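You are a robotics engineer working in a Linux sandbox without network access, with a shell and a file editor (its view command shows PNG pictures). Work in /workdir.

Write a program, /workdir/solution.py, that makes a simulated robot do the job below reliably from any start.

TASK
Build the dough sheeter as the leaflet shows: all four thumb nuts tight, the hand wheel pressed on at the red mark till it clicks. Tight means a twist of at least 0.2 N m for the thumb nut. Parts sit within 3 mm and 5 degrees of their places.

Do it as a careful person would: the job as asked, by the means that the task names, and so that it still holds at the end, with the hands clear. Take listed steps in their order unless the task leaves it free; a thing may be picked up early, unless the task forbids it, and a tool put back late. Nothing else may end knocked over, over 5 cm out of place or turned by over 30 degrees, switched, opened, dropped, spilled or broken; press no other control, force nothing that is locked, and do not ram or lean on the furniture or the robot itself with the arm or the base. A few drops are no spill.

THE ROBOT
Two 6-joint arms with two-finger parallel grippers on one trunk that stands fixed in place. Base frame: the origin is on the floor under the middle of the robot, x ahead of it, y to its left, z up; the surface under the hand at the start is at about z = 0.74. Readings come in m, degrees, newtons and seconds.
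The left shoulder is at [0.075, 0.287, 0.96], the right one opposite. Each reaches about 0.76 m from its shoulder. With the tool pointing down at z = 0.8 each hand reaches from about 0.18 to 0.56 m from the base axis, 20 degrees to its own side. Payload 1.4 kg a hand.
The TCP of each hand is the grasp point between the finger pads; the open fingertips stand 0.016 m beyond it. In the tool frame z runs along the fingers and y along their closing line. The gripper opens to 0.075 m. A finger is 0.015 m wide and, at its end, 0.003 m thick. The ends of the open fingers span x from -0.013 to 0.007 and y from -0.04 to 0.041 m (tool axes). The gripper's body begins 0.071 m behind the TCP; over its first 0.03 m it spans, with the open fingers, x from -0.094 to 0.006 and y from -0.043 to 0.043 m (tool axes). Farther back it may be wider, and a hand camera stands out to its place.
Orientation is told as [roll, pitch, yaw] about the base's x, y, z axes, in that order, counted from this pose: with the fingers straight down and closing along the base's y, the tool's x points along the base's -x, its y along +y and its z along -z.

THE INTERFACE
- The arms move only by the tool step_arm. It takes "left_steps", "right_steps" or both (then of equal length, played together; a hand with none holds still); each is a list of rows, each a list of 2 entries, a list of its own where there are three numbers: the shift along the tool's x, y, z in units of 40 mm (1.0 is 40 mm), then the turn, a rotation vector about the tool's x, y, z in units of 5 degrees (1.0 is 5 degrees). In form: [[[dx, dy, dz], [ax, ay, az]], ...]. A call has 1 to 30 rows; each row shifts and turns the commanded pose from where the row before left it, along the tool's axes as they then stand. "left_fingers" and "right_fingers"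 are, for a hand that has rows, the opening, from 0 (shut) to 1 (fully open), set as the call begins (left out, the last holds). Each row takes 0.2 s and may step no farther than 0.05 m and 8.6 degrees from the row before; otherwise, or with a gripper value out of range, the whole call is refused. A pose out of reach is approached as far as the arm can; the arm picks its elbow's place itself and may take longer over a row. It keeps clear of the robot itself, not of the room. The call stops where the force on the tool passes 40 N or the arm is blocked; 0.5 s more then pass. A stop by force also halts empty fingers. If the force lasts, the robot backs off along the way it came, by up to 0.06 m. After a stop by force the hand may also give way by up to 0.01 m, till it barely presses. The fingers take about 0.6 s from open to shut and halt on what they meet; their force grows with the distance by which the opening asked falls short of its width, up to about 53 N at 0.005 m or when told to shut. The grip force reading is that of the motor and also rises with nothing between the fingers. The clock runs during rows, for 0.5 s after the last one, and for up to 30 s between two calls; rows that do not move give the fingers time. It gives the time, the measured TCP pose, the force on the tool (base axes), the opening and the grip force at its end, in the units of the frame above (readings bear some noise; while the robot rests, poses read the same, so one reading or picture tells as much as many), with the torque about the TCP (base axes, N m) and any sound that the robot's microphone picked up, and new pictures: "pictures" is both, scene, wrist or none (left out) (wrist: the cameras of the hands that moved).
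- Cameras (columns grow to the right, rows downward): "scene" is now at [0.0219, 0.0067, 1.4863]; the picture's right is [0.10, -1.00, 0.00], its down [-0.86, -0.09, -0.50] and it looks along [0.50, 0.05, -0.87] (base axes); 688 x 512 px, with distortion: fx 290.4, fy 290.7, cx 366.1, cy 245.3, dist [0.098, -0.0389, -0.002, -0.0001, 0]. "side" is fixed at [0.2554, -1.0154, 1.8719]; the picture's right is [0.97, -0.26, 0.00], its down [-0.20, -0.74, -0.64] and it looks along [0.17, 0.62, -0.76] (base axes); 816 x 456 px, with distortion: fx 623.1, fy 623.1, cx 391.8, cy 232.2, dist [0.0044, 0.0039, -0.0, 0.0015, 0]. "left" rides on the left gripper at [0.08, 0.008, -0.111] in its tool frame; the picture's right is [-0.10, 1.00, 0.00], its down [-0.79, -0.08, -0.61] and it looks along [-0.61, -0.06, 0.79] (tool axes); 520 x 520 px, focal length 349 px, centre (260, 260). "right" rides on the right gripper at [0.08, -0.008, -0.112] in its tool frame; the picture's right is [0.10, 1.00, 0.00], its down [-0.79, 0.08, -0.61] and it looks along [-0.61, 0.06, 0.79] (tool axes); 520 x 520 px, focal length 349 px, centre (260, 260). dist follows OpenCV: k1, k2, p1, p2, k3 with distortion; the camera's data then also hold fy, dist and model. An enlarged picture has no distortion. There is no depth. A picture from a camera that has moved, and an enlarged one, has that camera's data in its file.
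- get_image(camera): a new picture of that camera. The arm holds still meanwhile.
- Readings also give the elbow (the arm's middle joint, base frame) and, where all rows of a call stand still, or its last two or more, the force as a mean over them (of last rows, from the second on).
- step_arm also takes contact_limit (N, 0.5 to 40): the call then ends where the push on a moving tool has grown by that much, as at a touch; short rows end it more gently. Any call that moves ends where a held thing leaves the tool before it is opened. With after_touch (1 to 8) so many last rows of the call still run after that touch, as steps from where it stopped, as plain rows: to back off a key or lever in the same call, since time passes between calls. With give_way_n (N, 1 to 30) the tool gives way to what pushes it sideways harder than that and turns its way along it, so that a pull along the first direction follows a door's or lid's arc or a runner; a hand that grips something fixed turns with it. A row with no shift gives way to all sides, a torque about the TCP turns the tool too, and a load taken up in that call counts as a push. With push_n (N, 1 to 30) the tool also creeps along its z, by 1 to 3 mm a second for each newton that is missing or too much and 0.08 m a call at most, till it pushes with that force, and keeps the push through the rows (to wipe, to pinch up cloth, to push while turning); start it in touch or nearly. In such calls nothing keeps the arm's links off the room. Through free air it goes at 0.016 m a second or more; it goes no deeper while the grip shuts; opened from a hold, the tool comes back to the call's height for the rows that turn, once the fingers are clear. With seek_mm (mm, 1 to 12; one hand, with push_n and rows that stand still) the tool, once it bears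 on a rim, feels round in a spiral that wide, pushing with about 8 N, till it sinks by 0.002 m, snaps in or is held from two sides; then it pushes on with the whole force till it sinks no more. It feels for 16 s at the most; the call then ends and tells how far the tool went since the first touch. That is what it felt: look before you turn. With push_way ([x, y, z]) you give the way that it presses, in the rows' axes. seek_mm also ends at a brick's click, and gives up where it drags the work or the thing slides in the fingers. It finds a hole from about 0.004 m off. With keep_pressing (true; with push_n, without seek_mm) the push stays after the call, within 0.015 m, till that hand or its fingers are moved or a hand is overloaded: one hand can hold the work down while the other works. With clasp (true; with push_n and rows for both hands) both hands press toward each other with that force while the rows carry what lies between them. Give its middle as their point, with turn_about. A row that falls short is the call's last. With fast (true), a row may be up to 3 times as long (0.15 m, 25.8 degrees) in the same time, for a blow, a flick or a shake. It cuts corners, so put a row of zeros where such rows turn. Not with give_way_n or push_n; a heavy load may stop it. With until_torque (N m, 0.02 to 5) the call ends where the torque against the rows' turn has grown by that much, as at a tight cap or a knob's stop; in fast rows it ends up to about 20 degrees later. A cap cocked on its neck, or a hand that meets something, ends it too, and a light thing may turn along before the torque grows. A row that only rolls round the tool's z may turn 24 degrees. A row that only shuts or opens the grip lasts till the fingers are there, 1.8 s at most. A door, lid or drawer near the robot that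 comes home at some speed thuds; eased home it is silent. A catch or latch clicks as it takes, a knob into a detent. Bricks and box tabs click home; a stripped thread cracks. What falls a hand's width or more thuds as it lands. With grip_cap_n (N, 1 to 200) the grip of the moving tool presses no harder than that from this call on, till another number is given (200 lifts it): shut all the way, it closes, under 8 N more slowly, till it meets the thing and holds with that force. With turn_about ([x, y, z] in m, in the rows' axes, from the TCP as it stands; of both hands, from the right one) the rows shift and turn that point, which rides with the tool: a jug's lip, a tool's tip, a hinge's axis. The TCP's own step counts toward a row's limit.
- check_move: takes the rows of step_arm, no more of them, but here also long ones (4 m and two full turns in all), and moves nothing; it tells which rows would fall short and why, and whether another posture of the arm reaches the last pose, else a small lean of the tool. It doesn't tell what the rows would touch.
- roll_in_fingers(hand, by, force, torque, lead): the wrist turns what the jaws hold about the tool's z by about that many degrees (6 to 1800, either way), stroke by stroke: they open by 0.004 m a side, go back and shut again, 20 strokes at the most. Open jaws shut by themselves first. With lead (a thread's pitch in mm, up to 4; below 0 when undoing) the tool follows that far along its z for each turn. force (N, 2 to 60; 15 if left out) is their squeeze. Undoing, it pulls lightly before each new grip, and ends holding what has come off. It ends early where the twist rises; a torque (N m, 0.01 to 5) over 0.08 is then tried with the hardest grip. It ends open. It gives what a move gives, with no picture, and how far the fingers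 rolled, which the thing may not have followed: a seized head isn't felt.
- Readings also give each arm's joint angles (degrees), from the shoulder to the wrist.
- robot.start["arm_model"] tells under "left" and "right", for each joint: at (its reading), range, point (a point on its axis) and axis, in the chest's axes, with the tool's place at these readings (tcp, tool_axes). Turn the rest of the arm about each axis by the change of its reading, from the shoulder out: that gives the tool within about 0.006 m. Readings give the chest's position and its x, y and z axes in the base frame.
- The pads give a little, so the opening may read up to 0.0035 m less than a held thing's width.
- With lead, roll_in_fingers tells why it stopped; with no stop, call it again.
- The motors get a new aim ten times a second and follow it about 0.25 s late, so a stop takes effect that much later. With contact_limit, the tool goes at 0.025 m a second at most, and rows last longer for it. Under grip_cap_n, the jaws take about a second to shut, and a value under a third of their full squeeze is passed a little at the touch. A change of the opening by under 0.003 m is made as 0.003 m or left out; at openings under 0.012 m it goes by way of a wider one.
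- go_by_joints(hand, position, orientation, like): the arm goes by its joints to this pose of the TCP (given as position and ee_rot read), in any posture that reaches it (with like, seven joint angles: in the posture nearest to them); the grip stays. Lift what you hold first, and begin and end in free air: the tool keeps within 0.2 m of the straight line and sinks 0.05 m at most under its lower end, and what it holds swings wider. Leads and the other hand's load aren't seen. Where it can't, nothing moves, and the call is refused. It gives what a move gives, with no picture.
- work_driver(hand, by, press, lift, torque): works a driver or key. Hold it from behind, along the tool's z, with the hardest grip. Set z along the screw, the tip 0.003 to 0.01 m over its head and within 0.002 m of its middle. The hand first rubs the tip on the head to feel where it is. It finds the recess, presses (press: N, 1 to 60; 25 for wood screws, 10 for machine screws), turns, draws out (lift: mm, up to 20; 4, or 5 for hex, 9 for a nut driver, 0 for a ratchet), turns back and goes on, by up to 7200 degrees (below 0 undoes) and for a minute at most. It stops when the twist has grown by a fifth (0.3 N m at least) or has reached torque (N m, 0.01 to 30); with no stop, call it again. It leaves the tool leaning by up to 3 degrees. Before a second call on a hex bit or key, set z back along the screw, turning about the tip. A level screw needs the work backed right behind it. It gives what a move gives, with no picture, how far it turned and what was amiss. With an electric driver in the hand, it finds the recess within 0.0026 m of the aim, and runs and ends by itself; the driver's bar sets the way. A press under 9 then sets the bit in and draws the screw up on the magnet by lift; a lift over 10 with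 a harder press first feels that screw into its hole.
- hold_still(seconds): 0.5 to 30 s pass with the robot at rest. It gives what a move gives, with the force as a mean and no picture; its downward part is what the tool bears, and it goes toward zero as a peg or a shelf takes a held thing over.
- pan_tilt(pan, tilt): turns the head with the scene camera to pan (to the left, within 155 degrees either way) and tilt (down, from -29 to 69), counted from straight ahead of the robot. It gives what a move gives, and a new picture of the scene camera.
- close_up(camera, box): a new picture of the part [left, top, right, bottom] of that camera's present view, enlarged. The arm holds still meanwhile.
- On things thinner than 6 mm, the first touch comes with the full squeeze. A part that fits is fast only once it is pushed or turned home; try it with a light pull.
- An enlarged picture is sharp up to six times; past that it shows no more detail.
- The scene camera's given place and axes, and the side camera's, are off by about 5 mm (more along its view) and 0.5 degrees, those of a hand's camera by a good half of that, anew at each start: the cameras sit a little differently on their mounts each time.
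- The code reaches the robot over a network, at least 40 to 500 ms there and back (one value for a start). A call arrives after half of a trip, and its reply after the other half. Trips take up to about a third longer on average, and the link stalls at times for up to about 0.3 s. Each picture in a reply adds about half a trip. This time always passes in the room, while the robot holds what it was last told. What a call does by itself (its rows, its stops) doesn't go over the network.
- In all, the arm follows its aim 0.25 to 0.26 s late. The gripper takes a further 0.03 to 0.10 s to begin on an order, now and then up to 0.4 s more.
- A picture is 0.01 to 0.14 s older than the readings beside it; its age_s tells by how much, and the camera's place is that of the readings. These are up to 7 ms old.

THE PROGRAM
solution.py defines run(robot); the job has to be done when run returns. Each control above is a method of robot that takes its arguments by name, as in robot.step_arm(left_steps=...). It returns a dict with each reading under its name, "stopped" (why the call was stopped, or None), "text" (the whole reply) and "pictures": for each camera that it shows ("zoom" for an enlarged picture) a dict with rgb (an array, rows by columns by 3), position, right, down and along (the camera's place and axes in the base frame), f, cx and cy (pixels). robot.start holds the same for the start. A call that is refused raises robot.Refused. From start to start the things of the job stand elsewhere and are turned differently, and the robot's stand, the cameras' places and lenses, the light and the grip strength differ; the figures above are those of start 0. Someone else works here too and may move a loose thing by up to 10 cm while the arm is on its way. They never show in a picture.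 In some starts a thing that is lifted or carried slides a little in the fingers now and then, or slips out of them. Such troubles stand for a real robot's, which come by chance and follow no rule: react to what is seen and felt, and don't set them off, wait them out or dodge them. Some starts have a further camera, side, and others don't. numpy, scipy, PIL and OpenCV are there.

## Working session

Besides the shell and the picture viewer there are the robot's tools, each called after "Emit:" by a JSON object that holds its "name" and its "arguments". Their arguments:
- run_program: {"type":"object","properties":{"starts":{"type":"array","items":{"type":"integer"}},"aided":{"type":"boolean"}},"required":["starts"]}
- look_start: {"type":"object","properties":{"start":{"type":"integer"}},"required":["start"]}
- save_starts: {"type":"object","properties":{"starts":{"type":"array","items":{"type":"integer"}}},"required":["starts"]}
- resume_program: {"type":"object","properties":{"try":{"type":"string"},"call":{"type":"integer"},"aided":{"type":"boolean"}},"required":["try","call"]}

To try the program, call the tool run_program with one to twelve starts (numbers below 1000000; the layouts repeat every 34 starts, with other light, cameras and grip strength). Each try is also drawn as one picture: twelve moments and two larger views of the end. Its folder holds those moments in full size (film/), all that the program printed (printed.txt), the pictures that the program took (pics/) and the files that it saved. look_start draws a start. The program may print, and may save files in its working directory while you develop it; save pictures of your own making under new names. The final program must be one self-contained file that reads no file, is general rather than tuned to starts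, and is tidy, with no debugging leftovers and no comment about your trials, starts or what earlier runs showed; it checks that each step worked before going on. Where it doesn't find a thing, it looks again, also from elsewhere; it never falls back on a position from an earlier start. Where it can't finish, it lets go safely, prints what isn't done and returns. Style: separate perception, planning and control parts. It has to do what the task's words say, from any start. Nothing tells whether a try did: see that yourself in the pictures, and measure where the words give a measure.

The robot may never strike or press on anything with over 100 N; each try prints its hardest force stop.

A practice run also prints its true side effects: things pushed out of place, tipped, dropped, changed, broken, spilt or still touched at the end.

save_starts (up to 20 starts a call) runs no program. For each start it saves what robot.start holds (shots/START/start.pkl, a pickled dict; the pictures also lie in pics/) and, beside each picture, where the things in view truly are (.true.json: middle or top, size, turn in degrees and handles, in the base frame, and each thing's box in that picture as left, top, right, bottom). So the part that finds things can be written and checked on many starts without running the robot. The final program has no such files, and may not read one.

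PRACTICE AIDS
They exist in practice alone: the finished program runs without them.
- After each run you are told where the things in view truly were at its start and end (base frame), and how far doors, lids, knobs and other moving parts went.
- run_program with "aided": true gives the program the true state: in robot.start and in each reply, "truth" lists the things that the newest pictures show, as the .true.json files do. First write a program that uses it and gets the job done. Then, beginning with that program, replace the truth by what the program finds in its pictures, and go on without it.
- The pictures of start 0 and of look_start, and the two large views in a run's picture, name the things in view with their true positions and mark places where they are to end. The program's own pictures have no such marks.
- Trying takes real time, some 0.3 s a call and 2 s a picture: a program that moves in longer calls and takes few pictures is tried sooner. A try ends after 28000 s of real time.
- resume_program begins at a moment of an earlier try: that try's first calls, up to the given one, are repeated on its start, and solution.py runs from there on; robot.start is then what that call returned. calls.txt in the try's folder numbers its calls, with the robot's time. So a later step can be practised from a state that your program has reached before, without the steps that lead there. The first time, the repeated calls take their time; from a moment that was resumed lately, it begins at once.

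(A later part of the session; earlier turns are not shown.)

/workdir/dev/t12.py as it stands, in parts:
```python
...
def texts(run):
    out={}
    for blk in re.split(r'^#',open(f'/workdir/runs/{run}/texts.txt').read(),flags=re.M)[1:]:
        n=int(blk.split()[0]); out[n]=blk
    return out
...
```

```bash
cd /workdir; sed -n '1020,1040p;1225,1275p;1300,1363p' runs/034_start5/log.txt | grep -v "glide" | cut -c1-190
```

```text
  #670 1223s(16) l n7 [542.7 292.6 866.8] [-6.1 -21.8 -58.1] F [-1 -0 1] T [0.00 0.10 0.05] w25.5 g16 fast=True f=24.4  
  #671 1225s(13) l n7 [543.1 291.2 871.9] [7.4 -21.9 55.7] F [-1 1 2] T [-0.04 0.01 -0.06] w35.7 g1 fast=True f=36.0  
  #672 1228s(15) l n7 [545.5 292.1 869.5] [-5.8 -22.3 -58.1] F [4 -0 1] T [0.05 0.10 0.05] w25.8 g13 fast=True f=24.4  
  #673 1230s(13) l n7 [542.9 290.4 871.3] [7.4 -21.9 56.0] F [0 -0 3] T [0.12 0.28 0.04] w35.7 g0 fast=True f=36.0  
  #674 1233s(16) l n7 [544.7 292.1 867.9] [-6.0 -21.8 -58.2] F [-0 -1 0] T [0.10 0.06 0.05] w25.5 g17 fast=True f=24.4  
  #675 1236s(14) l n7 [542.3 290.4 871.5] [7.8 -21.9 55.9] F [-3 1 1] T [-0.07 -0.03 -0.02] w35.7 g1 fast=True f=36.0  
  #676 1238s(13) l n7 [541.6 292.0 865.9] [-6.9 -21.2 -57.8] F [-4 -0 -0] T [0.07 0.03 0.04] w25.5 g16 fast=True f=24.4  
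  #677 1240s(14) l n7 [542.5 291.1 870.1] [7.8 -21.6 55.8] F [-1 0 1] T [-0.04 -0.06 -0.03] w35.7 g0 fast=True f=36.0  
  #678 1243s(18) l n7 [546.4 291.6 868.9] [-6.0 -22.0 -58.1] F [3 -1 1] T [0.00 0.13 0.02] w25.5 g17 fast=True f=24.4  
  #679 1246s(14) l n7 [542.8 290.9 870.1] [8.1 -21.8 55.4] F [-0 1 1] T [-0.06 -0.03 -0.07] w35.7 g0 fast=True f=36.0  
  #680 1248s(16) l n7 [545.9 291.7 867.6] [-6.2 -21.3 -57.9] F [3 0 3] T [0.02 0.07 0.05] w25.8 g15 fast=True f=24.4  
  #681 1251s(17) l n7 [546.0 291.0 872.1] [7.7 -22.8 55.6] F [2 -0 -1] T [0.00 -0.02 -0.06] w35.7 g0 fast=True f=36.0  
  #682 1254s(22) l n7 [545.2 291.2 866.2] [-6.2 -21.2 -58.2] F [3 0 -1] T [-0.01 0.14 0.03] w25.8 g15 fast=True f=24.4  
  #683 1256s(15) l n7 [541.3 290.5 868.7] [8.6 -21.8 55.5] F [0 1 1] T [0.03 0.07 -0.06] w35.7 g0 fast=True f=36.0  
  #684 1258s(19) l n7 [541.7 290.9 862.6] [-7.0 -20.4 -57.3] F [-2 0 -0] T [0.08 0.05 0.12] w25.8 g13 fast=True f=24.4  
  #685 1261s(11) l n7 [546.8 289.0 869.4] [7.4 -22.4 55.8] F [2 0 0] T [0.02 0.00 -0.02] w35.7 g0 fast=True f=36.0  
  #686 1263s(11) l n7 [554.5 283.5 869.2] [-4.9 -23.7 -53.6] F [-1 -2 1] T [-0.04 0.03 0.06] w23.1 g0 fast=True f=24.4 stopped in row 7 (left hand): the held thing left the tool; the command
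SETBACK in screw_down stopped in row 7 (left hand): the held thing left the tool; the commanded pose is now the measured one
WITHDRAW
  #687 1268s(7) l n18 [559.6 282.2 921.7] [-5.2 -23.8 -53.7] F [-0 0 -0] T [0.00 0.00 0.00] w23.1 g0   
  #829 1520s(2) l n1 [539.1 90.5 882.3] [2.6 -25.5 -3.6] F [-2 0 -1] T [-0.01 0.02 -0.03] w25.2 g59   
  look218 l ok1 tool[0.1 -0.5 0.4][-0.0 -0.1 -0.0] grip0.73[0.0 0.0 0.0][-0.0 0.1 0.0] EST-TRUE[58.1 0.5 20.2] ray[0.88 -0.09 -0.46] B0.75 low: 
  #831 1522s(3) l n1 [538.8 91.0 882.0] [2.7 -25.5 -3.6] F [0 0 1] T [-0.01 0.01 -0.01] w25.2 g59   
  look219 l ok1 tool[-0.0 -0.1 0.1][0.0 -0.0 -0.0] grip0.80[0.0 0.0 -0.0][-0.0 0.0 0.0] EST-TRUE[57.8 0.9 20.0] ray[0.88 -0.08 -0.46] B0.75 low: 
  #833 1524s(6) l n5 [538.3 91.4 870.8] [2.7 -25.6 -3.6] F [0 0 -0] T [0.00 0.00 -0.02] w25.2 g59 contact_limit=15  
  look220 l ok1 tool[0.0 0.1 0.0][0.0 -0.0 -0.0] grip0.79[-0.1 0.0 -0.0][0.0 -0.4 -0.0] EST-TRUE[57.6 1.5 9.2] ray[0.88 -0.08 -0.46] B0.80 low: 
  #835 1526s(5) l n1 [538.9 91.4 869.1] [2.4 -26.0 -3.5] F [0 0 -1] T [-0.01 0.01 -0.02] w33.3 g0 f=33.7  
  #836 1529s(3) l n7 [540.2 91.5 920.7] [2.3 -26.3 -3.4] F [2 -0 1] T [-0.02 0.01 0.01] w33.3 g0   
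  look221 l ok1 tool[-0.2 -0.4 0.1][0.0 0.0 -0.1] EST-TRUE[57.7 1.3 8.0] ray[0.73 -0.07 -0.68] last0.88 B0.86 low: dri0.39
SCREW_DOWN nut[540 84 860] thumb nut 3
  #838 1533s(3) l n14 [542.2 93.2 898.5] [-5.3 -32.5 -67.7] F [3 -0 1] T [0.03 0.02 -0.01] w36.3 g0 f=36.0  
  look222 l ok1 tool[0.1 0.3 -0.5][0.1 -0.0 -0.0] EST-TRUE[57.7 1.3 8.0] ray[0.24 -0.82 -0.53] last0.92 B0.90 low: 
  #840 1539s(4) l n25 [540.9 87.8 900.7] [5.9 -32.1 25.4] F [-1 0 -0] T [0.00 0.01 0.02] w36.3 g0 f=36.0  
  look223 l ok1 tool[0.7 -0.3 1.2][-0.1 -0.2 0.0] EST-TRUE[57.7 1.3 8.0] ray[0.76 0.37 -0.54] last0.88 B0.73 low: dri0.43 boa0.13
  #842 1542s(2) l n6 [541.3 88.7 873.2] [6.5 -32.3 25.5] F [-2 2 -0] T [-0.03 0.01 0.00] w36.3 g0   
  look224 l ok1 tool[0.1 0.3 -0.5][0.1 0.0 0.0] EST-TRUE[57.7 1.3 8.0] ray[0.82 0.41 -0.39] last0.79 B0.74 low: dri0.45
  #844 1544s(1) l n1 [538.8 88.9 873.4] [6.7 -32.2 25.3] F [2 -2 1] T [0.01 -0.01 0.00] w36.3 g0   
  #845 1547s(8) l n6 [541.8 91.7 871.6] [-5.3 -33.1 -67.9] F [3 -1 3] T [0.02 -0.01 0.01] w25.8 g10 fast=True f=24.4  
  #846 1549s(5) l n6 [538.5 89.9 875.2] [7.0 -32.1 24.6] F [-1 0 1] T [-0.04 0.00 -0.02] w35.7 g0 fast=True f=36.0  
  #847 1551s(10) l n6 [539.3 92.5 868.4] [-5.5 -32.2 -67.8] F [0 -1 1] T [0.03 0.11 0.06] w25.8 g14 fast=True f=24.4  
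  #848 1553s(8) l n6 [539.6 90.8 874.5] [6.8 -32.2 25.0] F [3 -1 0] T [0.01 0.04 0.01] w35.7 g0 fast=True f=36.0  
  #849 1555s(10) l n6 [538.8 92.2 866.5] [-5.8 -31.9 -67.7] F [0 -3 -0] T [0.05 0.08 0.01] w25.8 g13 fast=True f=24.4  
  #850 1558s(7) l n6 [537.7 89.1 873.0] [7.4 -31.9 24.3] F [-3 3 0] T [-0.02 0.00 -0.04] w35.7 g1 fast=True f=36.0  
  #851 1560s(11) l n6 [538.1 92.8 865.7] [-6.0 -31.8 -67.7] F [-2 -0 -0] T [0.02 0.02 0.06] w25.8 g16 fast=True f=24.4  
  #852 1562s(7) l n6 [539.2 89.9 872.1] [7.5 -32.0 24.4] F [-3 2 0] T [-0.06 0.00 -0.02] w36.0 g0 fast=True f=36.0  
  #853 1565s(9) l n6 [539.3 91.4 867.8] [-5.7 -32.2 -67.7] F [4 -3 0] T [0.03 0.15 0.03] w26.1 g17 fast=True f=24.4  
  #854 1567s(7) l n6 [538.4 90.1 871.6] [7.9 -31.8 24.3] F [-2 2 -0] T [0.02 0.03 -0.05] w36.3 g1 fast=True f=36.0  
  #855 1569s(9) l n6 [538.8 91.5 865.0] [-6.2 -31.9 -67.4] F [-1 -2 1] T [0.04 0.06 0.02] w25.8 g15 fast=True f=24.4  
  #856 1571s(8) l n6 [541.3 87.4 872.1] [7.1 -32.5 24.6] F [3 -1 0] T [0.04 -0.01 0.00] w35.7 g0 fast=True f=36.0  
  #857 1574s(9) l n6 [540.8 90.5 866.9] [-5.7 -31.9 -67.9] F [-1 -1 -0] T [0.07 0.01 0.06] w25.8 g14 fast=True f=24.4  
  #858 1576s(7) l n6 [539.1 90.3 871.4] [8.0 -31.8 24.2] F [-1 3 1] T [-0.01 -0.01 -0.03] w35.7 g0 fast=True f=36.0  
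  #859 1578s(9) l n6 [538.5 91.8 864.1] [-6.2 -31.5 -67.5] F [3 -2 0] T [0.07 0.11 0.03] w25.8 g14 fast=True f=24.4  
  #860 1580s(8) l n6 [537.5 91.1 870.3] [8.8 -31.6 23.9] F [-2 2 -1] T [-0.02 0.01 -0.01] w35.7 g1 fast=True f=36.0  
  #861 1583s(10) l n6 [538.0 92.5 863.5] [-6.5 -31.1 -67.3] F [-2 -2 -0] T [0.02 0.07 0.09] w25.8 g14 fast=True f=24.4  
  #862 1585s(8) l n6 [538.4 90.9 868.7] [8.9 -31.5 23.7] F [-0 0 1] T [-0.04 0.03 -0.02] w35.7 g0 fast=True f=36.0  
  #863 1588s(9) l n6 [537.4 91.6 863.1] [-6.7 -30.8 -67.2] F [-2 -0 0] T [-0.02 0.02 0.04] w26.1 g15 fast=True f=24.4  
  #864 1590s(7) l n6 [538.5 91.3 868.8] [9.7 -31.7 23.3] F [2 0 1] T [-0.01 -0.02 -0.04] w36.0 g1 fast=True f=36.0  
  #865 1592s(10) l n6 [541.7 89.4 865.3] [-5.9 -31.5 -67.6] F [4 -2 -0] T [0.00 0.18 0.05] w25.8 g18 fast=True f=24.4  
  #866 1594s(7) l n6 [542.2 87.0 870.9] [8.8 -31.9 23.9] F [4 -1 1] T [-0.02 0.02 -0.04] w35.7 g0 fast=True f=36.0  
  #867 1597s(9) l n6 [545.8 83.8 872.8] [-5.7 -33.2 -68.0] F [3 -1 2] T [-0.08 0.08 0.05] w24.6 g0 fast=True f=24.4  
SETBACK in screw_down the fingers miss the nut
WITHDRAW
  #868 1599s(6) l n9 [547.9 84.5 902.6] [-5.9 -32.8 -67.8] F [2 -1 -0] T [0.00 0.01 0.00] w24.6 g0   
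  #869 1606s(10) l n28 [72.1 500.1 1006.5] [-0.3 -1.5 86.9] F [-1 -0 -0] T [0.00 -0.02 -0.02] w24.6 g0   
  #897 1659s(6) l n6 [538.7 91.3 860.3] [-6.4 -31.5 -66.7] F [-2 -2 0] T [-0.04 0.03 0.06] w25.8 g13 fast=True f=24.4  
  #898 1661s(7) l n6 [540.2 89.7 868.4] [7.4 -32.2 24.9] F [1 -1 0] T [-0.03 0.03 -0.01] w35.7 g0 fast=True f=36.0  
  #899 1664s(12) l n6 [541.9 89.8 862.4] [-5.7 -32.1 -67.5] F [-3 -1 -1] T [0.01 -0.03 0.05] w25.8 g13 fast=True f=24.4  
  #900 1666s(12) l n6 [538.7 90.1 866.7] [8.2 -31.9 24.6] F [-3 3 0] T [0.02 0.02 -0.01] w35.7 g0 fast=True f=36.0  
  #901 1668s(12) l n6 [540.0 90.4 860.3] [-5.7 -32.1 -67.3] F [1 -2 0] T [0.05 0.08 0.01] w25.8 g14 fast=True f=24.4  
  #902 1671s(11) l n6 [540.6 89.3 867.8] [7.9 -32.2 24.9] F [-2 3 -1] T [-0.01 -0.02 -0.04] w35.7 g0 fast=True f=36.0  
  #903 1673s(12) l n6 [538.4 90.7 858.0] [-6.6 -31.1 -66.8] F [-3 -2 -3] T [0.04 0.03 0.06] w25.8 g14 fast=True f=24.4  
  #904 1675s(11) l n6 [538.7 90.2 865.7] [8.6 -31.9 24.3] F [2 0 0] T [0.02 0.01 -0.02] w36.0 g1 fast=True f=36.0  
  #905 1678s(14) l n6 [541.1 89.9 861.0] [-5.9 -31.8 -67.0] F [1 -2 1] T [-0.04 0.06 0.05] w25.8 g15 fast=True f=24.4  
  #906 1680s(12) l n6 [539.3 89.9 865.9] [9.2 -32.0 24.1] F [-1 2 0] T [0.01 0.01 -0.05] w36.0 g1 fast=True f=36.0  
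  #907 1683s(13) l n6 [538.1 91.2 860.4] [-6.4 -30.8 -66.2] F [2 -1 0] T [0.02 0.13 0.05] w26.4 g16 fast=True f=24.4  
  #908 1685s(10) l n6 [539.6 90.8 865.1] [9.1 -31.8 23.9] F [2 0 0] T [-0.04 -0.01 -0.03] w36.3 g1 fast=True f=36.0  
  #909 1687s(13) l n6 [541.2 89.4 862.8] [-6.6 -31.6 -66.2] F [-4 0 -0] T [0.01 0.00 0.17] w26.1 g17 fast=True f=24.4  
  #910 1690s(11) l n6 [545.5 83.6 870.3] [7.1 -32.9 25.3] F [2 -1 5] T [0.14 0.00 0.01] w36.0 g0 fast=True f=36.0  
  #911 1691s(7) l n4 [550.7 83.8 875.0] [3.9 -35.2 26.9] F [0 -3 12] T [0.17 0.09 0.03] w36.0 g0   
  #912 1693s(9) l n4 [548.7 84.9 872.9] [4.2 -34.4 26.6] F [-2 -1 16] T [0.19 0.05 0.03] w36.0 g0   
  #913 1694s(5) l n1 [544.9 92.7 873.1] [6.6 -34.3 25.5] F [-2 -0 17] T [-0.02 -0.10 0.02] w0.0 g45 f=0.0  
  #914 1696s(6) l n3 [544.8 93.0 872.2] [6.2 -33.8 21.0] F [-2 -1 17] T [0.02 -0.10 0.02] w0.0 g45   
  #915 1697s(7) l n3 [544.7 93.0 871.7] [5.7 -33.0 16.8] F [-4 0 15] T [0.02 -0.08 0.03] w0.0 g45   
  #916 1698s(7) l n3 [544.5 92.5 871.3] [5.3 -32.7 11.8] F [-2 -1 14] T [-0.01 -0.14 0.02] w0.0 g46   
  #917 1700s(7) l n1 [548.2 81.9 871.5] [2.0 -32.8 12.9] F [-1 -2 10] T [0.17 -0.04 0.00] w35.7 g0 f=36.0  
  #918 1703s(14) l n10 [551.6 84.5 871.7] [3.8 -35.1 26.7] F [0 -3 18] T [0.19 0.02 -0.01] w35.7 g0   
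  #919 1704s(8) l n4 [549.9 85.9 870.1] [4.0 -34.8 27.2] F [3 -4 20] T [0.22 -0.03 -0.04] w35.4 g0   
  #920 1706s(9) l n4 [548.9 86.3 870.3] [4.4 -34.3 27.0] F [7 -6 20] T [0.25 -0.03 -0.08] w35.4 g0   
  #921 1708s(10) l n6 [525.5 96.7 866.9] [-10.5 -32.3 -66.6] F [-0 4 26] T [0.05 -0.54 0.09] w24.3 g0 fast=True f=24.4  
SETBACK in screw_down the fingers miss the nut
WITHDRAW
  #922 1711s(9) l n9 [503.5 104.2 893.8] [-17.3 -25.0 -63.1] F [1 -0 0] T [0.03 0.02 -0.01] w24.3 g0   
  #923 1713s(5) l n9 [528.2 98.1 917.1] [-10.3 -31.8 -66.5] F [1 -0 -0] T [0.01 0.01 0.00] w24.3 g0   
  #924 1720s(11) l n28 [71.3 499.3 1000.9] [-0.3 -1.0 86.7] F [1 0 -1] T [0.04 0.00 0.00] w24.3 g0   
SURVEY 
WORLD missing {} [('lea', 'l', '[761 190 735]'), ('bas', 'l', '[515 190 740]'), ('whe', 'l', '[562 -350 740]'), ('nut', 'l', '[382 222 740]'), ('cra', 'l', '[512 420 740]')]
SCREW_DOWN nut[540 84 852] thumb nut 3
  #933 1731s(12) l n28 [541.0 94.1 888.7] [-5.3 -33.0 -67.5] F [-1 -0 -0] T [0.04 0.02 0.05] w36.3 g0 f=36.0  
  look228 l ok1 tool[0.1 0.6 -0.5][0.1 0.0 0.0] EST-TRUE[57.7 1.3 -0.0] ray[0.24 -0.82 -0.51] last0.90 B0.88 low: 
  #935 1737s(9) l n23 [541.9 87.6 891.7] [6.2 -32.1 25.3] F [0 1 0] T [-0.02 -0.02 0.00] w36.3 g0 f=36.0  
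  look229 l ok1 tool[0.3 -0.6 0.5][-0.0 -0.2 -0.0] EST-TRUE[57.7 1.3 -0.0] ray[0.76 0.38 -0.53] last0.91 B0.79 low: dri0.49
  #937 1740s(4) l n6 [537.8 88.4 866.9] [6.2 -32.0 25.3] F [0 -0 1] T [0.00 0.03 -0.02] w36.3 g0   
  look230 l ok1 tool[0.1 0.1 -0.4][0.0 -0.0 0.0] EST-TRUE[57.7 1.3 -0.0] ray[0.83 0.40 -0.40] last0.83 B0.75 low: gua0.49 dri0.39
  #939 1742s(2) l n1 [539.2 88.8 865.2] [6.7 -32.0 25.4] F [-1 2 -1] T [-0.02 0.03 -0.03] w36.3 g0   
  #940 1743s(4) l n1 [539.0 88.9 864.8] [7.1 -32.4 25.2] F [-2 2 0] T [-0.26 -0.15 -0.01] w25.2 g59 f=0.0  
  #941 1745s(7) l n3 [539.2 90.2 864.3] [6.2 -32.6 22.6] F [2 -1 1] T [-0.03 0.07 0.31] w25.2 g59   
  #942 1746s(5) l n3 [539.7 90.9 863.4] [5.7 -31.8 18.5] F [0 -2 0] T [-0.12 -0.09 0.33] w25.2 g59   
  #943 1748s(4) l n3 [539.6 91.1 862.6] [5.0 -31.5 14.2] F [1 -2 -0] T [-0.01 -0.04 0.44] w25.5 g59   
  #944 1749s(3) l n3 [539.2 90.8 862.1] [4.3 -30.9 9.3] F [2 -2 1] T [-0.04 -0.01 0.32] w25.8 g59   
  #945 1750s(3) l n3 [538.2 90.7 861.9] [3.7 -30.0 4.0] F [-0 -0 0] T [0.03 -0.04 0.25] w25.8 g59   
  #946 1752s(4) l n3 [538.6 91.1 861.6] [3.4 -29.8 -1.2] F [2 -0 -1] T [-0.09 -0.01 0.18] w25.5 g60   
  #947 1753s(4) l n3 [539.2 90.6 861.4] [2.8 -29.5 -5.9] F [1 1 -1] T [-0.03 -0.02 0.15] w25.2 g59   
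  #948 1755s(5) l n3 [539.8 90.7 861.1] [2.1 -29.6 -9.8] F [2 -1 -0] T [0.17 -0.01 0.43] w25.2 g59   
  #949 1756s(6) l n3 [540.4 91.7 860.9] [1.3 -29.5 -13.4] F [4 -2 1] T [0.02 -0.05 0.49] w25.2 g59   
  #950 1757s(3) l n1 [540.5 91.5 864.9] [2.2 -29.6 -16.3] F [1 -1 -0] T [0.00 -0.01 0.03] w36.3 g0 f=36.0  
  #951 1759s(2) l n7 [540.4 92.4 913.4] [2.4 -29.5 -16.7] F [-1 0 -0] T [0.01 -0.02 0.01] w36.3 g0   
  look231 l ok1 tool[-0.7 -0.2 -0.7][0.1 0.1 -0.1] EST-TRUE[57.7 1.3 -0.0] ray[0.72 -0.24 -0.65] last0.89 B0.85 low: dri0.36
CHECKPOINT 16 call 952
```

```bash
cd /workdir; cat src/f_track.py
```

```text
# ======================================================================================
# Perception: keeping track of the hands and the parts
# ======================================================================================

class ArmModel:
    """Where a tool truly is for given readings: a Kalman filter over the arm's errors, fed by the hand camera.

    The errors are: joint offsets (6), joint play (6), shift (3) and tilt (2) of the arm's root, twist of the tool (6),
    and the shortfall of the nearly straight arm (1).
    """

    PLAY = np.array([0.002, 0.002, 0.002, 0.003, 0.003, 0.005])
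    SIZES = np.r_[[0.022] * 6, PLAY, 0.012, 0.012, 0.006, [0.013] * 2, [0.0005] * 3, [0.003] * 3, 0.003]

    def __init__(self, hand):
        self.hand = hand
        self.errors, self.covariance = np.zeros(len(self.SIZES)), np.diag(self.SIZES ** 2)

    @property
    def offsets(self):
        return self.errors[:6] + self.errors[6:12]

    @property
    def root(self):
        at = frame(arm_root(self.hand))
        return at @ twist_pose(np.r_[self.errors[12:17], 0]) @ inverse(at)

    def chain(self, q):
        chain, root = arm_chain(self.hand, q + self.offsets, self.errors[23]), self.root
        return Chain(root @ chain.tool @ twist_pose(self.errors[17:23]), carry(root, chain.pivots), chain.axes @ root[:3, :3].T)

    def true_pose(self, q, read):
        return self.chain(q).tool @ inverse(arm_chain(self.hand, q).tool) @ read

    def joints_for(self, poses):
        """Joint readings for true tool poses, and the room that is left there: 0 at a limit, 1 or more at ease."""
        poses = inverse(self.root) @ poses @ inverse(twist_pose(self.errors[17:23]))
        q, stretch = arm_joints(self.hand, poses, self.errors[23])
        q = q - self.offsets
        angle = np.minimum(np.minimum(q - JOINT_LOW, JOINT_HIGH - q).min(-1), INWARD_SWING + SIDE[self.hand] * q[..., 0])
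        bend = (q[..., 2] - STRAIGHTEST_ELBOW) / (25 * DEG) + np.minimum(stretch, 0) / (25 * MM)
        body = body_clearance(arm_chain(self.hand, q).tool) - 4 * MM
        return q, np.minimum.reduce([angle / (15 * DEG), bend, body / (20 * MM)])

    def slopes(self, q, point):
        """How a frame at point that rides with the tool moves with each of the errors."""
        def turning(axes, about):
            return np.hstack([np.cross(axes, point - about), axes])

        chain = self.chain(q)
        joints, tool = turning(chain.axes, chain.pivots), chain.tool[:3, :3].T
        inward = straightness(q[2] + self.offsets[2] - STRAIGHT_ELBOW) * unit(chain.pivots[1] - chain.pivots[3])
        return np.vstack([joints, joints, np.eye(6)[:3], turning(np.eye(3)[:2], chain.pivots[0]),
                          np.hstack([tool, 0 * tool]), turning(tool, chain.tool[:3, 3]), np.r_[inward, 0, 0, 0]]).T

    def doubt(self, q, point):
        slopes = self.slopes(q, point)
        return slopes @ self.covariance @ slopes.T + np.diag(np.r_[[0.2 * MM] * 3, [0.04 * DEG] * 3] ** 2)

    def travel(self, angles):
        """The play of a joint is forgotten as that joint moves."""
        keep = np.ones(len(self.SIZES))
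        keep[6:12] = np.exp(-np.abs(angles) / (25 * DEG) - 0.01)
        self.errors *= keep
        self.covariance = self.covariance * np.outer(keep, keep) + np.diag((1 - keep ** 2) * self.SIZES ** 2)

    def loosen(self, by):
        """Admits that the arm may be bent by that many times its usual play."""
        self.covariance[6:12, 6:12] += np.diag((by * self.PLAY) ** 2)

    def learn(self, q, expected, seen, covariance):
        before = self.doubt(q, expected[:3, 3])
        gain = self.covariance @ self.slopes(q, expected[:3, 3]).T @ np.linalg.inv(before)
        self.errors += gain @ twist_between(expected, seen)
        self.covariance -= gain @ (before - covariance) @ gain.T


class Part:
    def __init__(self, kind, pose):
        self.kind, self.shape, self.pose = kind, SHAPES[kind], pose
        self.state = 'loose'  # or 'held', 'mounted', 'lost'
        self.failures = []

    @property
    def body(self):
        return self.shape, self.pose

    @property
    def at(self):
        return self.pose[:3, 3]

    @property
    def askew(self):
        """Tells if a loose part lies otherwise than upright on the table or in the cradle."""
        return self.pose[2, 2] < np.cos(2 * DEG) or abs(self.at[2] - TABLE_Z - LOOKS[self.kind].rest * MM) > 2.5 * MM

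    def come_to_rest(self, pose):
        """Takes a pose as seen; one that is nearly flat on the table is made quite so."""
        _, pose, level = nearest_rest(self.kind, pose)
        shift, turn = gap_between(pose, level)
        self.pose, self.state = level if shift < 4 * MM and turn < 6 * DEG else pose, 'loose'


class World:
    """All that stands on the table, as last seen."""

    def __init__(self, outline):
        self.outline, self.parts = outline, []

    def add(self, kind, pose):
        self.parts.append(Part(kind, pose))
        return self.parts[-1]

    def of_kind(self, kind, state=None):
        return [part for part in self.parts if part.kind == kind and state in (None, part.state)]

    @property
    def base(self):
        return self.of_kind('base')[0]

    def inland(self, points):
        """How far the points lie inside the table's edge."""
        inward = unit(np.roll(self.outline, 1, 0) - self.outline)[:, ::-1] * (-1, 1)
        inward *= np.sign(((self.outline.mean(0) - self.outline) * inward).sum(1, keepdims=True))
        return (points[..., :2] @ inward.T - (self.outline * inward).sum(1)).min(-1)

    def standing(self, but=None):
        return [part for part in self.parts if part.state in ('loose', 'mounted') and part is not but]

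    def lost(self):
        return [part for part in self.parts if part.state == 'lost']

    def assembly(self):
        return [part for part in self.parts if part.state == 'mounted' or part.kind == 'base']

    def unseen(self):
        """For each kind of which not all parts have been seen yet, how many are wanting."""
        return {kind: count - len(self.of_kind(kind)) for kind, count in KIT.items() if len(self.of_kind(kind)) < count}


def follow_assembly(world, survey):
    """Finds the base again, with all that is mounted on it, if it has been moved."""
    bodies, pivot = [part.body for part in world.assembly()], frame(world.base.at)
    view = survey.best_view(world.base.at)
    best = view.share(bodies, (), 2.5) + 0.12, np.eye(4)
    if best[0] < 0.62:
        twists = twist_grid(*[(0.12, 4 * MM)] * 2, None, None, None, (40 * DEG, 2 * DEG))
        for start in search_twist(view, bodies, (), pivot, twists, 4):
            motion = fit_edges(survey.views, bodies, (), pivot, (0.1, 0.1, 0, 0, 0, 0.5), start=start).motion
            moved = [(shape, motion @ pose) for shape, pose in bodies]
            share = survey.best_view(carry(motion, world.base.at)).share(moved, (), 2.5)
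            best = max(best, (share, motion), key=lambda result: result[0])
    for part in world.assembly():
        part.pose = best[1] @ part.pose


def take_stock(world, survey):
    """Checks the loose parts against the head camera's pictures and looks for those not seen yet; gives the pictures' error."""
    world.outline, views = survey.outline, survey.views
    if world.of_kind('base'):
        follow_assembly(world, survey)
    for part in world.standing():
        view = survey.best_view(part.at)
        hits, counts = view.agreement([part.body], [other.body for other in world.standing(but=part)], 3)
        if part.state == 'loose' and part.kind in ALIKE and hits[0] < 0.55 * (counts[0] - 10):
            part.state = 'lost'
        else:
            survey.strike_out(*part.body)
    known = world.standing()
    leaflet = None if world.of_kind('leaflet') else survey.find_leaflet()
    if leaflet is not None:
        world.add('leaflet', leaflet)
    for kind, count in world.unseen().items():
        for pose in survey.find(kind, count, [part.body for part in world.standing() if part.kind != 'cradle']):
            world.add(kind, pose)
    parts = world.standing()
    if not parts:
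        return np.eye(4)
    slack = [np.zeros(6) if part in known else (0.01, 0.01, 0.01, 0.03, 0.03, 0.03) if part.kind == 'leaflet'
             else (0.01, 0.01, 0, 0, 0, 0.05) for part in parts]
    fit = fit_edges(views, [part.body for part in parts], (), views[0].pose, [0.005] * 3 + [0.009] * 3, slack, spreads=(3, 2, 1.3))
    for part, pose in zip(parts, fit.poses):
        part.pose = pose
    rollers = world.of_kind('plain', 'loose') + world.of_kind('drive', 'loose')
    if len(rollers) == 2 and not world.of_kind('cradle'):
        world.add('cradle', flat(*np.mean([roller.at[:2] for roller in rollers], 0), yaw_of(rollers[1].pose)))
    return fit.motion


SLACK = {'loose': (0.7 * MM, 0.7 * MM, 0.1 * MM, 0, 0, 0.5 * DEG), 'mounted': (0.3 * MM, 0.3 * MM, 0.2 * MM, 0, 0, 0.2 * DEG)}
FOCUS_SLACK, ASKEW_SLACK = (1.5 * MM, 1.5 * MM, 0.2 * MM, 0, 0, 3 * DEG), (MM, MM, MM, 2 * DEG, 2 * DEG, 2 * DEG)
ROLLER_SLACK = (MM, 0.6 * MM, 0.3 * MM, 0, 0, 0.4 * DEG)
SMALL_SLIP = (MM, 0.4 * MM, MM, 0.5 * DEG, 1 * DEG, 0.5 * DEG)
FRESH_SLIP = (2 * MM, MM, 2 * MM, 3 * DEG, 4 * DEG, 3 * DEG)
WIDE_SLIP = (6 * MM, MM, 6 * MM, 2 * DEG, 15 * DEG, 2 * DEG)


def slack_of(part, in_focus):
    """How far a part may be off the pose that it is known by."""
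    if in_focus:
        return ASKEW_SLACK if part.askew else FOCUS_SLACK
    return np.zeros(6) if part.kind == 'base' else ROLLER_SLACK if part.kind in ROLLERS else SLACK[part.state]


def place_camera(view, parts, others, doubt, focus=None):
    """Corrects a view's pose, known within doubt, by the parts that it shows, and the pose of the part in focus.

    Afterwards view.shares tells how well each of these parts is borne out. Gives the fit, or None where there is none.
    """
    pivot = frame(view.pose[:3, 3])
    counts = np.bincount(view.visible_edges([p.body for p in parts], others, 1500)[2], minlength=len(parts))
    parts = [part for part, count in zip(parts, counts) if count >= 10 and part.kind != 'leaflet']
    if not parts:
        return None
    bodies = [part.body for part in parts]
    slack = [slack_of(part, part is focus) for part in parts]

    def attempt(start, spreads, widen):
        fit = fit_edges([view], bodies, others, pivot, doubt * widen, slack, start, spreads)
        hits, counts = view.agreement([(shape, fit.motion @ at) for (shape, _), at in zip(bodies, fit.poses)], others)
        return hits.sum() / (counts.sum() + 10), fit, hits / (counts + 2), counts

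    blur = np.sqrt(np.trace(doubt[3:, 3:]))
    results = [attempt(None, (4, 2, 1.3), 1)]
    if results[0][0] < 0.7 or blur > 0.9 * DEG:
        results.append(attempt(None, (12, 8, 5, 3, 1.5), 2))
    if blur > 0.9 * DEG or max(result[0] for result in results) < 0.45:
        twists = twist_grid(*[None] * 3, *[(np.clip(3.5 * blur, 3 * DEG, 9 * DEG), 0.9 * DEG)] * 3)
        results += [attempt(start, (8, 8, 5, 3, 1.5), 2) for start in search_twist(view, bodies, others, pivot, twists, 4)]
    share, fit, shares, counts = max(results, key=lambda result: result[0] + 0.03 * (result is results[0]))
    view.shares.update({part: s for part, s, count in zip(parts, shares, counts) if count >= 15})
    if share < 0.45:
        return None
    view.pose = inverse(fit.motion) @ view.pose
    if view.shares.get(focus, 0) > FOUND_SHARE:
        focus.pose = fit.poses[parts.index(focus)]
    return fit


def look_around(view, part, others):
    """Searches the surroundings of a loose part's expected place for a pose that the view bears out better."""
    expected, pivot = part.pose, frame(part.at)
    turns = None if part.kind == 'nut' and not part.askew else (55 * DEG, 3 * MM / np.linalg.norm(part.shape.high[:2]))
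    twists = twist_grid(*[(42 * MM, 3 * MM)] * 2, None, None, None, turns)
    best = view.shares.get(part, 0) + 0.05
    for start in [np.zeros(6)] + search_twist(view, [part.body], others, pivot, twists, 4):
        sizes = (0.03, 0.03, 0, 0, 0, 0.6 * bool(turns)) if start.any() else (3 * MM, 3 * MM, 0, 0, 0, 0.05 * bool(turns))
        pose = fit_edges([view], [(part.shape, expected)], others, pivot, sizes, start=start).motion @ expected
        share = view.share([(part.shape, pose)], others)
        if share > max(best, FOUND_SHARE + 0.1) and not is_taken(pose, others):
            view.shares[part], part.pose, best = share, pose, share + 0.05


class HeadEye:
    """The head camera, whose error on its mount is learnt from the first survey."""

    DOUBT = np.diag(np.r_[[MM] * 3, [0.12 * DEG] * 3] ** 2)

    def __init__(self):
        self.whole, self.error = None, np.eye(4)

    def box(self, point, half):
        """The part of the present picture around a point, as wide as the angle half to either side."""
        half = max(half * self.whole.f, self.whole.size[0] / 12) * self.whole.size / self.whole.size[0]
        middle = np.clip(self.whole.project(point), half, self.whole.size - half)
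        return [int(v) for v in np.r_[middle - half, middle + half]]

    def view(self, picture, chains=()):
        """An enlarged picture, blind where the arms are."""
        view = View(picture)
        view.pose = self.whole.given @ self.error @ inverse(self.whole.given) @ view.given
        mask = np.zeros(view.blind.shape, np.uint8)
        for hand, chain, opening in chains:
            points = hand_points(hand, int(opening / MM))
            x, y, z = points.T
            groups = [(z > -0.058) & (y > 0), (z > -0.058) & (y < 0), (z < -0.056) & (x < 0.01), (z < -0.09) & (x > 0.06)]
            lumps = [carry(chain.tool, points[group]) for group in groups]
            lumps += [np.vstack([a + 0.05 * BALL, b + 0.05 * BALL]) for a, b in zip(chain.pivots[1:4], chain.pivots[2:5])]
            for lump in lumps:
                cv2.fillConvexPoly(mask, cv2.convexHull(np.clip(view.project(lump), -1e4, 1e4).astype(np.int32)), 1)
        view.blind = mask > 0
        return view

    def correct(self, motion):
        self.error = inverse(self.whole.given) @ inverse(motion) @ self.whole.given @ self.error


class HandEye:
    """A hand camera: from its pictures come its own true place, that of the part in the hand and those of the others."""

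    def __init__(self, hand, model, start):
        self.hand, self.model = hand, model
        self.told = inverse(read_pose(hand, start)) @ View(start['pictures'][hand]).given
        self.mount = self.told

    def view(self, reading):
        view = View(reading['pictures'][self.hand])
        view.joints, view.opening = read_joints(self.hand, reading), reading[self.hand + '_gripper_width']
        view.pose = self.model.true_pose(view.joints, view.given @ inverse(self.told)) @ self.mount
        return view

    def calibrate(self, readings):
        """Finds how the camera sits on its mount from the outlines of the open fingers."""
        views = [self.view(reading) for reading in readings]
        for view in views:
            view.pose = self.told
        fingers = [(finger_outlines(views[0].opening), np.eye(4))]
        starts = search_twist(views[0], fingers, (), self.told, twist_grid(*[(5 * MM, MM)] * 2, (9 * MM, 1.5 * MM), *[None] * 3), 2)
        fits = [fit_edges(views, fingers, (), self.told, (0.002, 0.002, 0.004, 0.004, 0.004, 0.004), start=start) for start in starts]
        best = max(fits, key=lambda fit: sum(view.share([(fingers[0][0], fit.motion)]) for view in views))
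        self.mount = inverse(best.motion) @ self.told

    def hide_hand(self, view):
        def pixels(points):
            return np.rint(view.pixels(carry(inverse(self.mount), points))).astype(np.int32)

        mask = np.zeros(view.blind.shape, np.uint8)
        edge = pixels(SLIDE_EDGE)
        shapes = [pixels(finger) for finger in both_fingers(FINGER_OUTER[::-1] + FINGER_INNER + FINGER_ROOT, view.opening)]
        for shape in shapes + [np.vstack([edge, edge[::-1] + (0, 400)]).astype(np.int32)]:
            cv2.fillPoly(mask, [shape], 1)
        view.blind = cv2.dilate(mask, np.ones((7, 7))) > 0

    def locate(self, view, parts, others, focus=None):
        """Finds the camera's place among the parts, and with it the place of the part in focus."""
        expected = view.pose
        placing = place_camera(view, parts, others, self.model.doubt(view.joints, expected[:3, 3]), focus)
        if placing:
            self.model.learn(view.joints, expected, view.pose, placing.covariance)

    def locate_by(self, view, second, body, others):
        """Corrects the camera's place by where a second view shows the part in the hand.

        That view's word on the distance only counts where the hand's camera has not made out the base.
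        """
        pivot = frame(body[1][:3, 3])
        self.model.loosen(1.5)
        doubt = self.model.doubt(view.joints, pivot[:3, 3])
        fits = [fit_edges([second], [body], others, pivot, doubt, spreads=spreads) for spreads in ((4, 2, 1.3), (12, 8, 5, 3, 1.5))]
        shares = [second.share([(body[0], fit.motion @ body[1])], others) for fit in fits]
        fit = fits[int(shares[1] > shares[0] + 0.03)]
        if max(shares) > FOUND_SHARE:
            seen, ray = fit.motion @ pivot, unit((pivot - second.pose)[:3, 3])
            seen = shifted(seen, ((pivot - seen)[:3, 3] @ ray) * ray * (view.base_share > FOUND_SHARE))
            self.model.learn(view.joints, pivot, seen, fit.covariance)
            view.pose = seen @ inverse(pivot) @ view.pose

    def weigh_grip(self, views, part, grip, others, slip, search):
        """How well the pictures bear out a held part, and its pose in the tool's frame, which may be off grip by slip."""
        tool = views[0].pose @ inverse(self.mount)
        bodies, pivot = [(part.shape, tool @ grip)], tool @ frame((0, 0, 6 * MM))

        def attempt(start, sizes):
            doubt = np.diag(np.square(sizes))
            if part.kind == 'nut':  # too small to show its distance; it can only have slid up or down
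                slide = sizes[2] * tool[2, :3] * (1, 0, 1)
                doubt[:3, :3] = doubt[:3, :3] * (0.04, 1, 0.04) + np.outer(slide, slide)
            pose = fit_edges(views, bodies, others, pivot, doubt, start=start, spreads=(4, 2, 1.3)).motion @ tool @ grip
            hits, counts = np.sum([view.agreement([(part.shape, pose)], others) for view in views], 0).ravel()
            return hits / (counts + 5), inverse(tool) @ pose

        results = [attempt(None, slip)]
        if search and results[0][0] < 0.68:
            twists = twist_grid((9 * MM, 1.5 * MM), None, (9 * MM, 1.5 * MM), None, (21 * DEG, 1.5 * DEG), None)
            for start in search_twist(views[0], bodies, others, pivot, twists, 2):
                share, found = attempt(start, WIDE_SLIP)
                results.append((share - 0.06, found))
        return max(results, key=lambda result: result[0])
```

```bash
cd /workdir; python3 - <<'EOF'
import re
for run,ns in (('034_start5',(682,683,684,685,686,864,865,866,867,907,908,909,910,911,912,913)),('034_start2',(560,561,562,563,640,641))):
    T=open(f'runs/{run}/texts.txt').read()
    for n in ns:
        m=re.search(r'#%d (.*?)(?=\n#\d+ |\Z)'%n,T,re.S)
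        if m:
            t=m.group(1); print(run,n,re.search(r'left_joint angles: (.*)',t).group(1), re.search(r'left_position: (.*)',t).group(1))
T=open(f'runs/034_start5/texts.txt').read()
print(re.search(r'#910 (.*?)(?=\n#\d+ |\Z)',T,re.S).group(1)[:700])
EOF
sed -n 1338,1363p runs/034_start5/log.txt | grep -c .; sed -n '1274,1300p' runs/034_start5/log.txt | grep -v glide | cut -c1-170 | head -24
```

```text
034_start5 682 [-2.0, 53.3, 0.0, 52.3, 69.1, 68.6, -60.3] [0.5452, 0.2912, 0.8662]
034_start5 683 [4.7, 54.8, 0.0, 49.0, 72.9, 113.1, 61.2] [0.5413, 0.2905, 0.8687]
034_start5 684 [-1.8, 53.6, 0.0, 52.4, 69.5, 68.9, -59.6] [0.5417, 0.2909, 0.8626]
034_start5 685 [4.8, 54.8, 0.0, 48.9, 71.8, 113.1, 61.1] [0.5468, 0.289, 0.8694]
034_start5 686 [-1.5, 51.2, 0.0, 55.8, 63.1, 67.8, -54.2] [0.5545, 0.2835, 0.8692]
034_start5 864 [29.7, 58.4, 0.0, 44.2, 65.5, 120.9, 52.4] [0.5385, 0.0913, 0.8688]
034_start5 865 [18.4, 53.1, 0.0, 54.9, 54.9, 62.6, -46.7] [0.5417, 0.0894, 0.8653]
034_start5 866 [29.8, 59.6, 0.0, 41.3, 66.6, 120.7, 52.7] [0.5422, 0.087, 0.8709]
034_start5 867 [18.4, 53.3, 0.0, 53.2, 55.0, 61.4, -46.5] [0.5458, 0.0838, 0.8728]
034_start5 907 [18.4, 52.5, 0.0, 56.9, 53.7, 63.1, -45.5] [0.5381, 0.0912, 0.8604]
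034_start5 908 [29.6, 58.3, 0.0, 45.1, 64.4, 120.9, 52.8] [0.5396, 0.0908, 0.8651]
034_start5 909 [18.3, 53.0, 0.0, 55.7, 54.0, 62.5, -45.5] [0.5412, 0.0894, 0.8628]
034_start5 910 [30.0, 58.6, 0.0, 43.6, 63.9, 120.9, 53.5] [0.5455, 0.0836, 0.8703]
034_start5 911 [29.8, 54.7, 0.0, 50.5, 57.2, 121.2, 53.0] [0.5507, 0.0838, 0.875]
034_start5 912 [29.6, 54.7, 0.0, 50.7, 57.5, 120.6, 52.8] [0.5487, 0.0849, 0.8729]
034_start5 913 [29.4, 54.6, 0.0, 50.8, 59.1, 121.6, 52.5] [0.5449, 0.0927, 0.8731]
034_start2 560 [-8.8, 37.7, 0.0, 78.8, 62.7, 91.9, 75.1] [0.4799, 0.3274, 0.8716]
034_start2 561 [-8.5, 38.1, 0.0, 78.1, 62.7, 92.1, 71.3] [0.48, 0.3267, 0.8713]
034_start2 562 [-8.5, 38.4, 0.0, 77.3, 62.7, 92.0, 68.1] [0.4815, 0.3278, 0.8727]
034_start2 563 [-8.5, 36.9, 0.0, 68.6, 72.6, 92.0, 67.9] [0.4824, 0.3276, 0.9212]
034_start2 641 [45.2, 25.6, 0.0, 126.5, 27.7, 99.7, -74.2] [0.3142, 0.1433, 0.7787]
time_s: 1689.7
left_position: [0.5455, 0.0836, 0.8703]
left_ee_rot: [7.1, -32.9, 25.3]
left_wrist_force: [2.3, -1.4, 4.7]
left_torque: [0.14, 0.0, 0.01]
left_gripper_width: 0.036
left_grasp_force: 0.0
left_joint angles: [30.0, 58.6, 0.0, 43.6, 63.9, 120.9, 53.5]
left_elbow: [0.2729, 0.1773, 1.098]
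right_position: [0.069, -0.4975, 1.0017]
right_ee_rot: [-0.1, -1.1, -87.1]
right_wrist_force: [0.5, 0.0, -0.8]
right_torque: [0.0, -0.01, 0.01]
right_gripper_width: 0.0315
right_grasp_force: 0.0
right_joint angles: [-87.3, -7.4, 0.0, 106.4, 80.0, 90.1, -0.2]
right_elbow: [0.059, -0.2862, 1.222]
left joints allow a turn about the tool's z of: [40.0, -60.0]
chest position: [0.0, 0.0001, 0.9601]
chest
26
  #869 1606s(10) l n28 [72.1 500.1 1006.5] [-0.3 -1.5 86.9] F [-1 -0 -0] T [0.00 -0.02 -0.02] w24.6 g0   
SURVEY 
WORLD missing {} [('lea', 'l', '[761 190 735]'), ('bas', 'l', '[515 190 740]'), ('whe', 'l', '[562 -350 740]'), ('nut', 'l', '[382 222 740]'), ('cra', 'l', '[512 420 740]
SCREW_DOWN nut[540 84 856] thumb nut 3
  #878 1618s(11) l n28 [540.6 91.2 894.2] [-5.4 -32.9 -67.7] F [2 0 0] T [-0.02 0.02 0.02] w35.7 g0 f=36.0  
  look225 l ok1 tool[-0.0 0.3 -0.6][0.1 0.0 -0.0] EST-TRUE[57.7 1.3 4.2] ray[0.24 -0.82 -0.52] last0.88 B0.86 low: 
  #880 1624s(10) l n24 [541.0 87.2 897.2] [6.1 -32.3 25.3] F [0 -0 0] T [0.02 0.03 -0.02] w35.7 g0 f=36.0  
  look226 l ok1 tool[0.2 -1.0 0.8][-0.1 -0.1 -0.1] EST-TRUE[57.7 1.3 4.2] ray[0.76 0.37 -0.54] last0.88 B0.77 low: dri0.45
  #882 1627s(4) l n6 [538.3 89.7 868.8] [6.6 -32.3 25.1] F [0 -0 0] T [0.00 -0.01 0.01] w35.7 g0   
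  look227 l ok1 tool[0.1 0.2 -0.6][0.1 0.0 0.0] EST-TRUE[57.7 1.3 4.2] ray[0.83 0.40 -0.38] last0.77 B0.75 low: dri0.47
  #884 1629s(2) l n1 [540.1 88.7 870.6] [6.5 -32.2 25.5] F [-3 1 -1] T [0.02 -0.01 0.00] w35.7 g0   
  #885 1631s(10) l n6 [542.0 91.2 868.9] [-5.1 -33.4 -67.8] F [4 -1 1] T [0.00 0.07 0.11] w25.8 g16 fast=True f=24.4  
  #886 1633s(7) l n6 [539.3 90.0 871.2] [6.6 -32.3 25.3] F [-2 2 -0] T [-0.04 0.02 -0.05] w35.7 g0 fast=True f=36.0  
  #887 1636s(11) l n6 [542.2 91.1 867.6] [-5.0 -33.2 -67.5] F [4 -1 1] T [0.04 0.12 0.02] w25.8 g14 fast=True f=24.4  
  #888 1638s(9) l n6 [539.7 90.2 870.9] [6.7 -32.3 25.4] F [0 1 1] T [-0.01 0.07 0.00] w35.7 g0 fast=True f=36.0  
  #889 1641s(10) l n6 [539.9 91.6 864.8] [-5.6 -32.7 -67.4] F [1 -1 -0] T [0.05 0.03 0.05] w26.1 g15 fast=True f=24.4  
  #890 1643s(7) l n6 [539.1 90.0 869.4] [7.0 -32.1 25.1] F [0 -0 1] T [-0.02 0.06 -0.02] w36.0 g0 fast=True f=36.0  
  #891 1645s(8) l n6 [541.9 91.2 866.0] [-5.4 -32.8 -67.5] F [0 -0 4] T [0.04 0.10 0.02] w26.1 g17 fast=True f=24.4  
  #892 1648s(8) l n6 [539.6 90.4 868.2] [7.4 -32.0 25.0] F [-2 3 0] T [-0.01 0.04 -0.02] w36.0 g1 fast=True f=36.0  
  #893 1650s(9) l n6 [542.5 89.7 865.9] [-5.2 -33.2 -67.6] F [3 -1 0] T [0.00 0.06 0.04] w25.8 g10 fast=True f=24.4  
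  #894 1652s(5) l n6 [539.0 90.3 866.9] [7.6 -31.9 25.0] F [-2 1 -0] T [-0.03 -0.03 -0.01] w35.7 g0 fast=True f=36.0  
  #895 1654s(6) l n6 [539.0 91.1 860.1] [-6.4 -32.2 -67.0] F [-3 -3 -2] T [0.06 -0.03 0.09] w25.8 g14 fast=True f=24.4  
  #896 1656s(4) l n6 [539.3 89.7 867.8] [8.0 -32.3 24.6] F [-2 2 1] T [0.02 -0.03 -0.03] w35.7 g0 fast=True f=36.0  
  #897 1659s(6) l n6 [538.7 91.3 860.3] [-6.4 -31.5 -66.7] F [-2 -2 0] T [-0.04 0.03 0.06] w25.8 g13 fast=True f=24.4  
```

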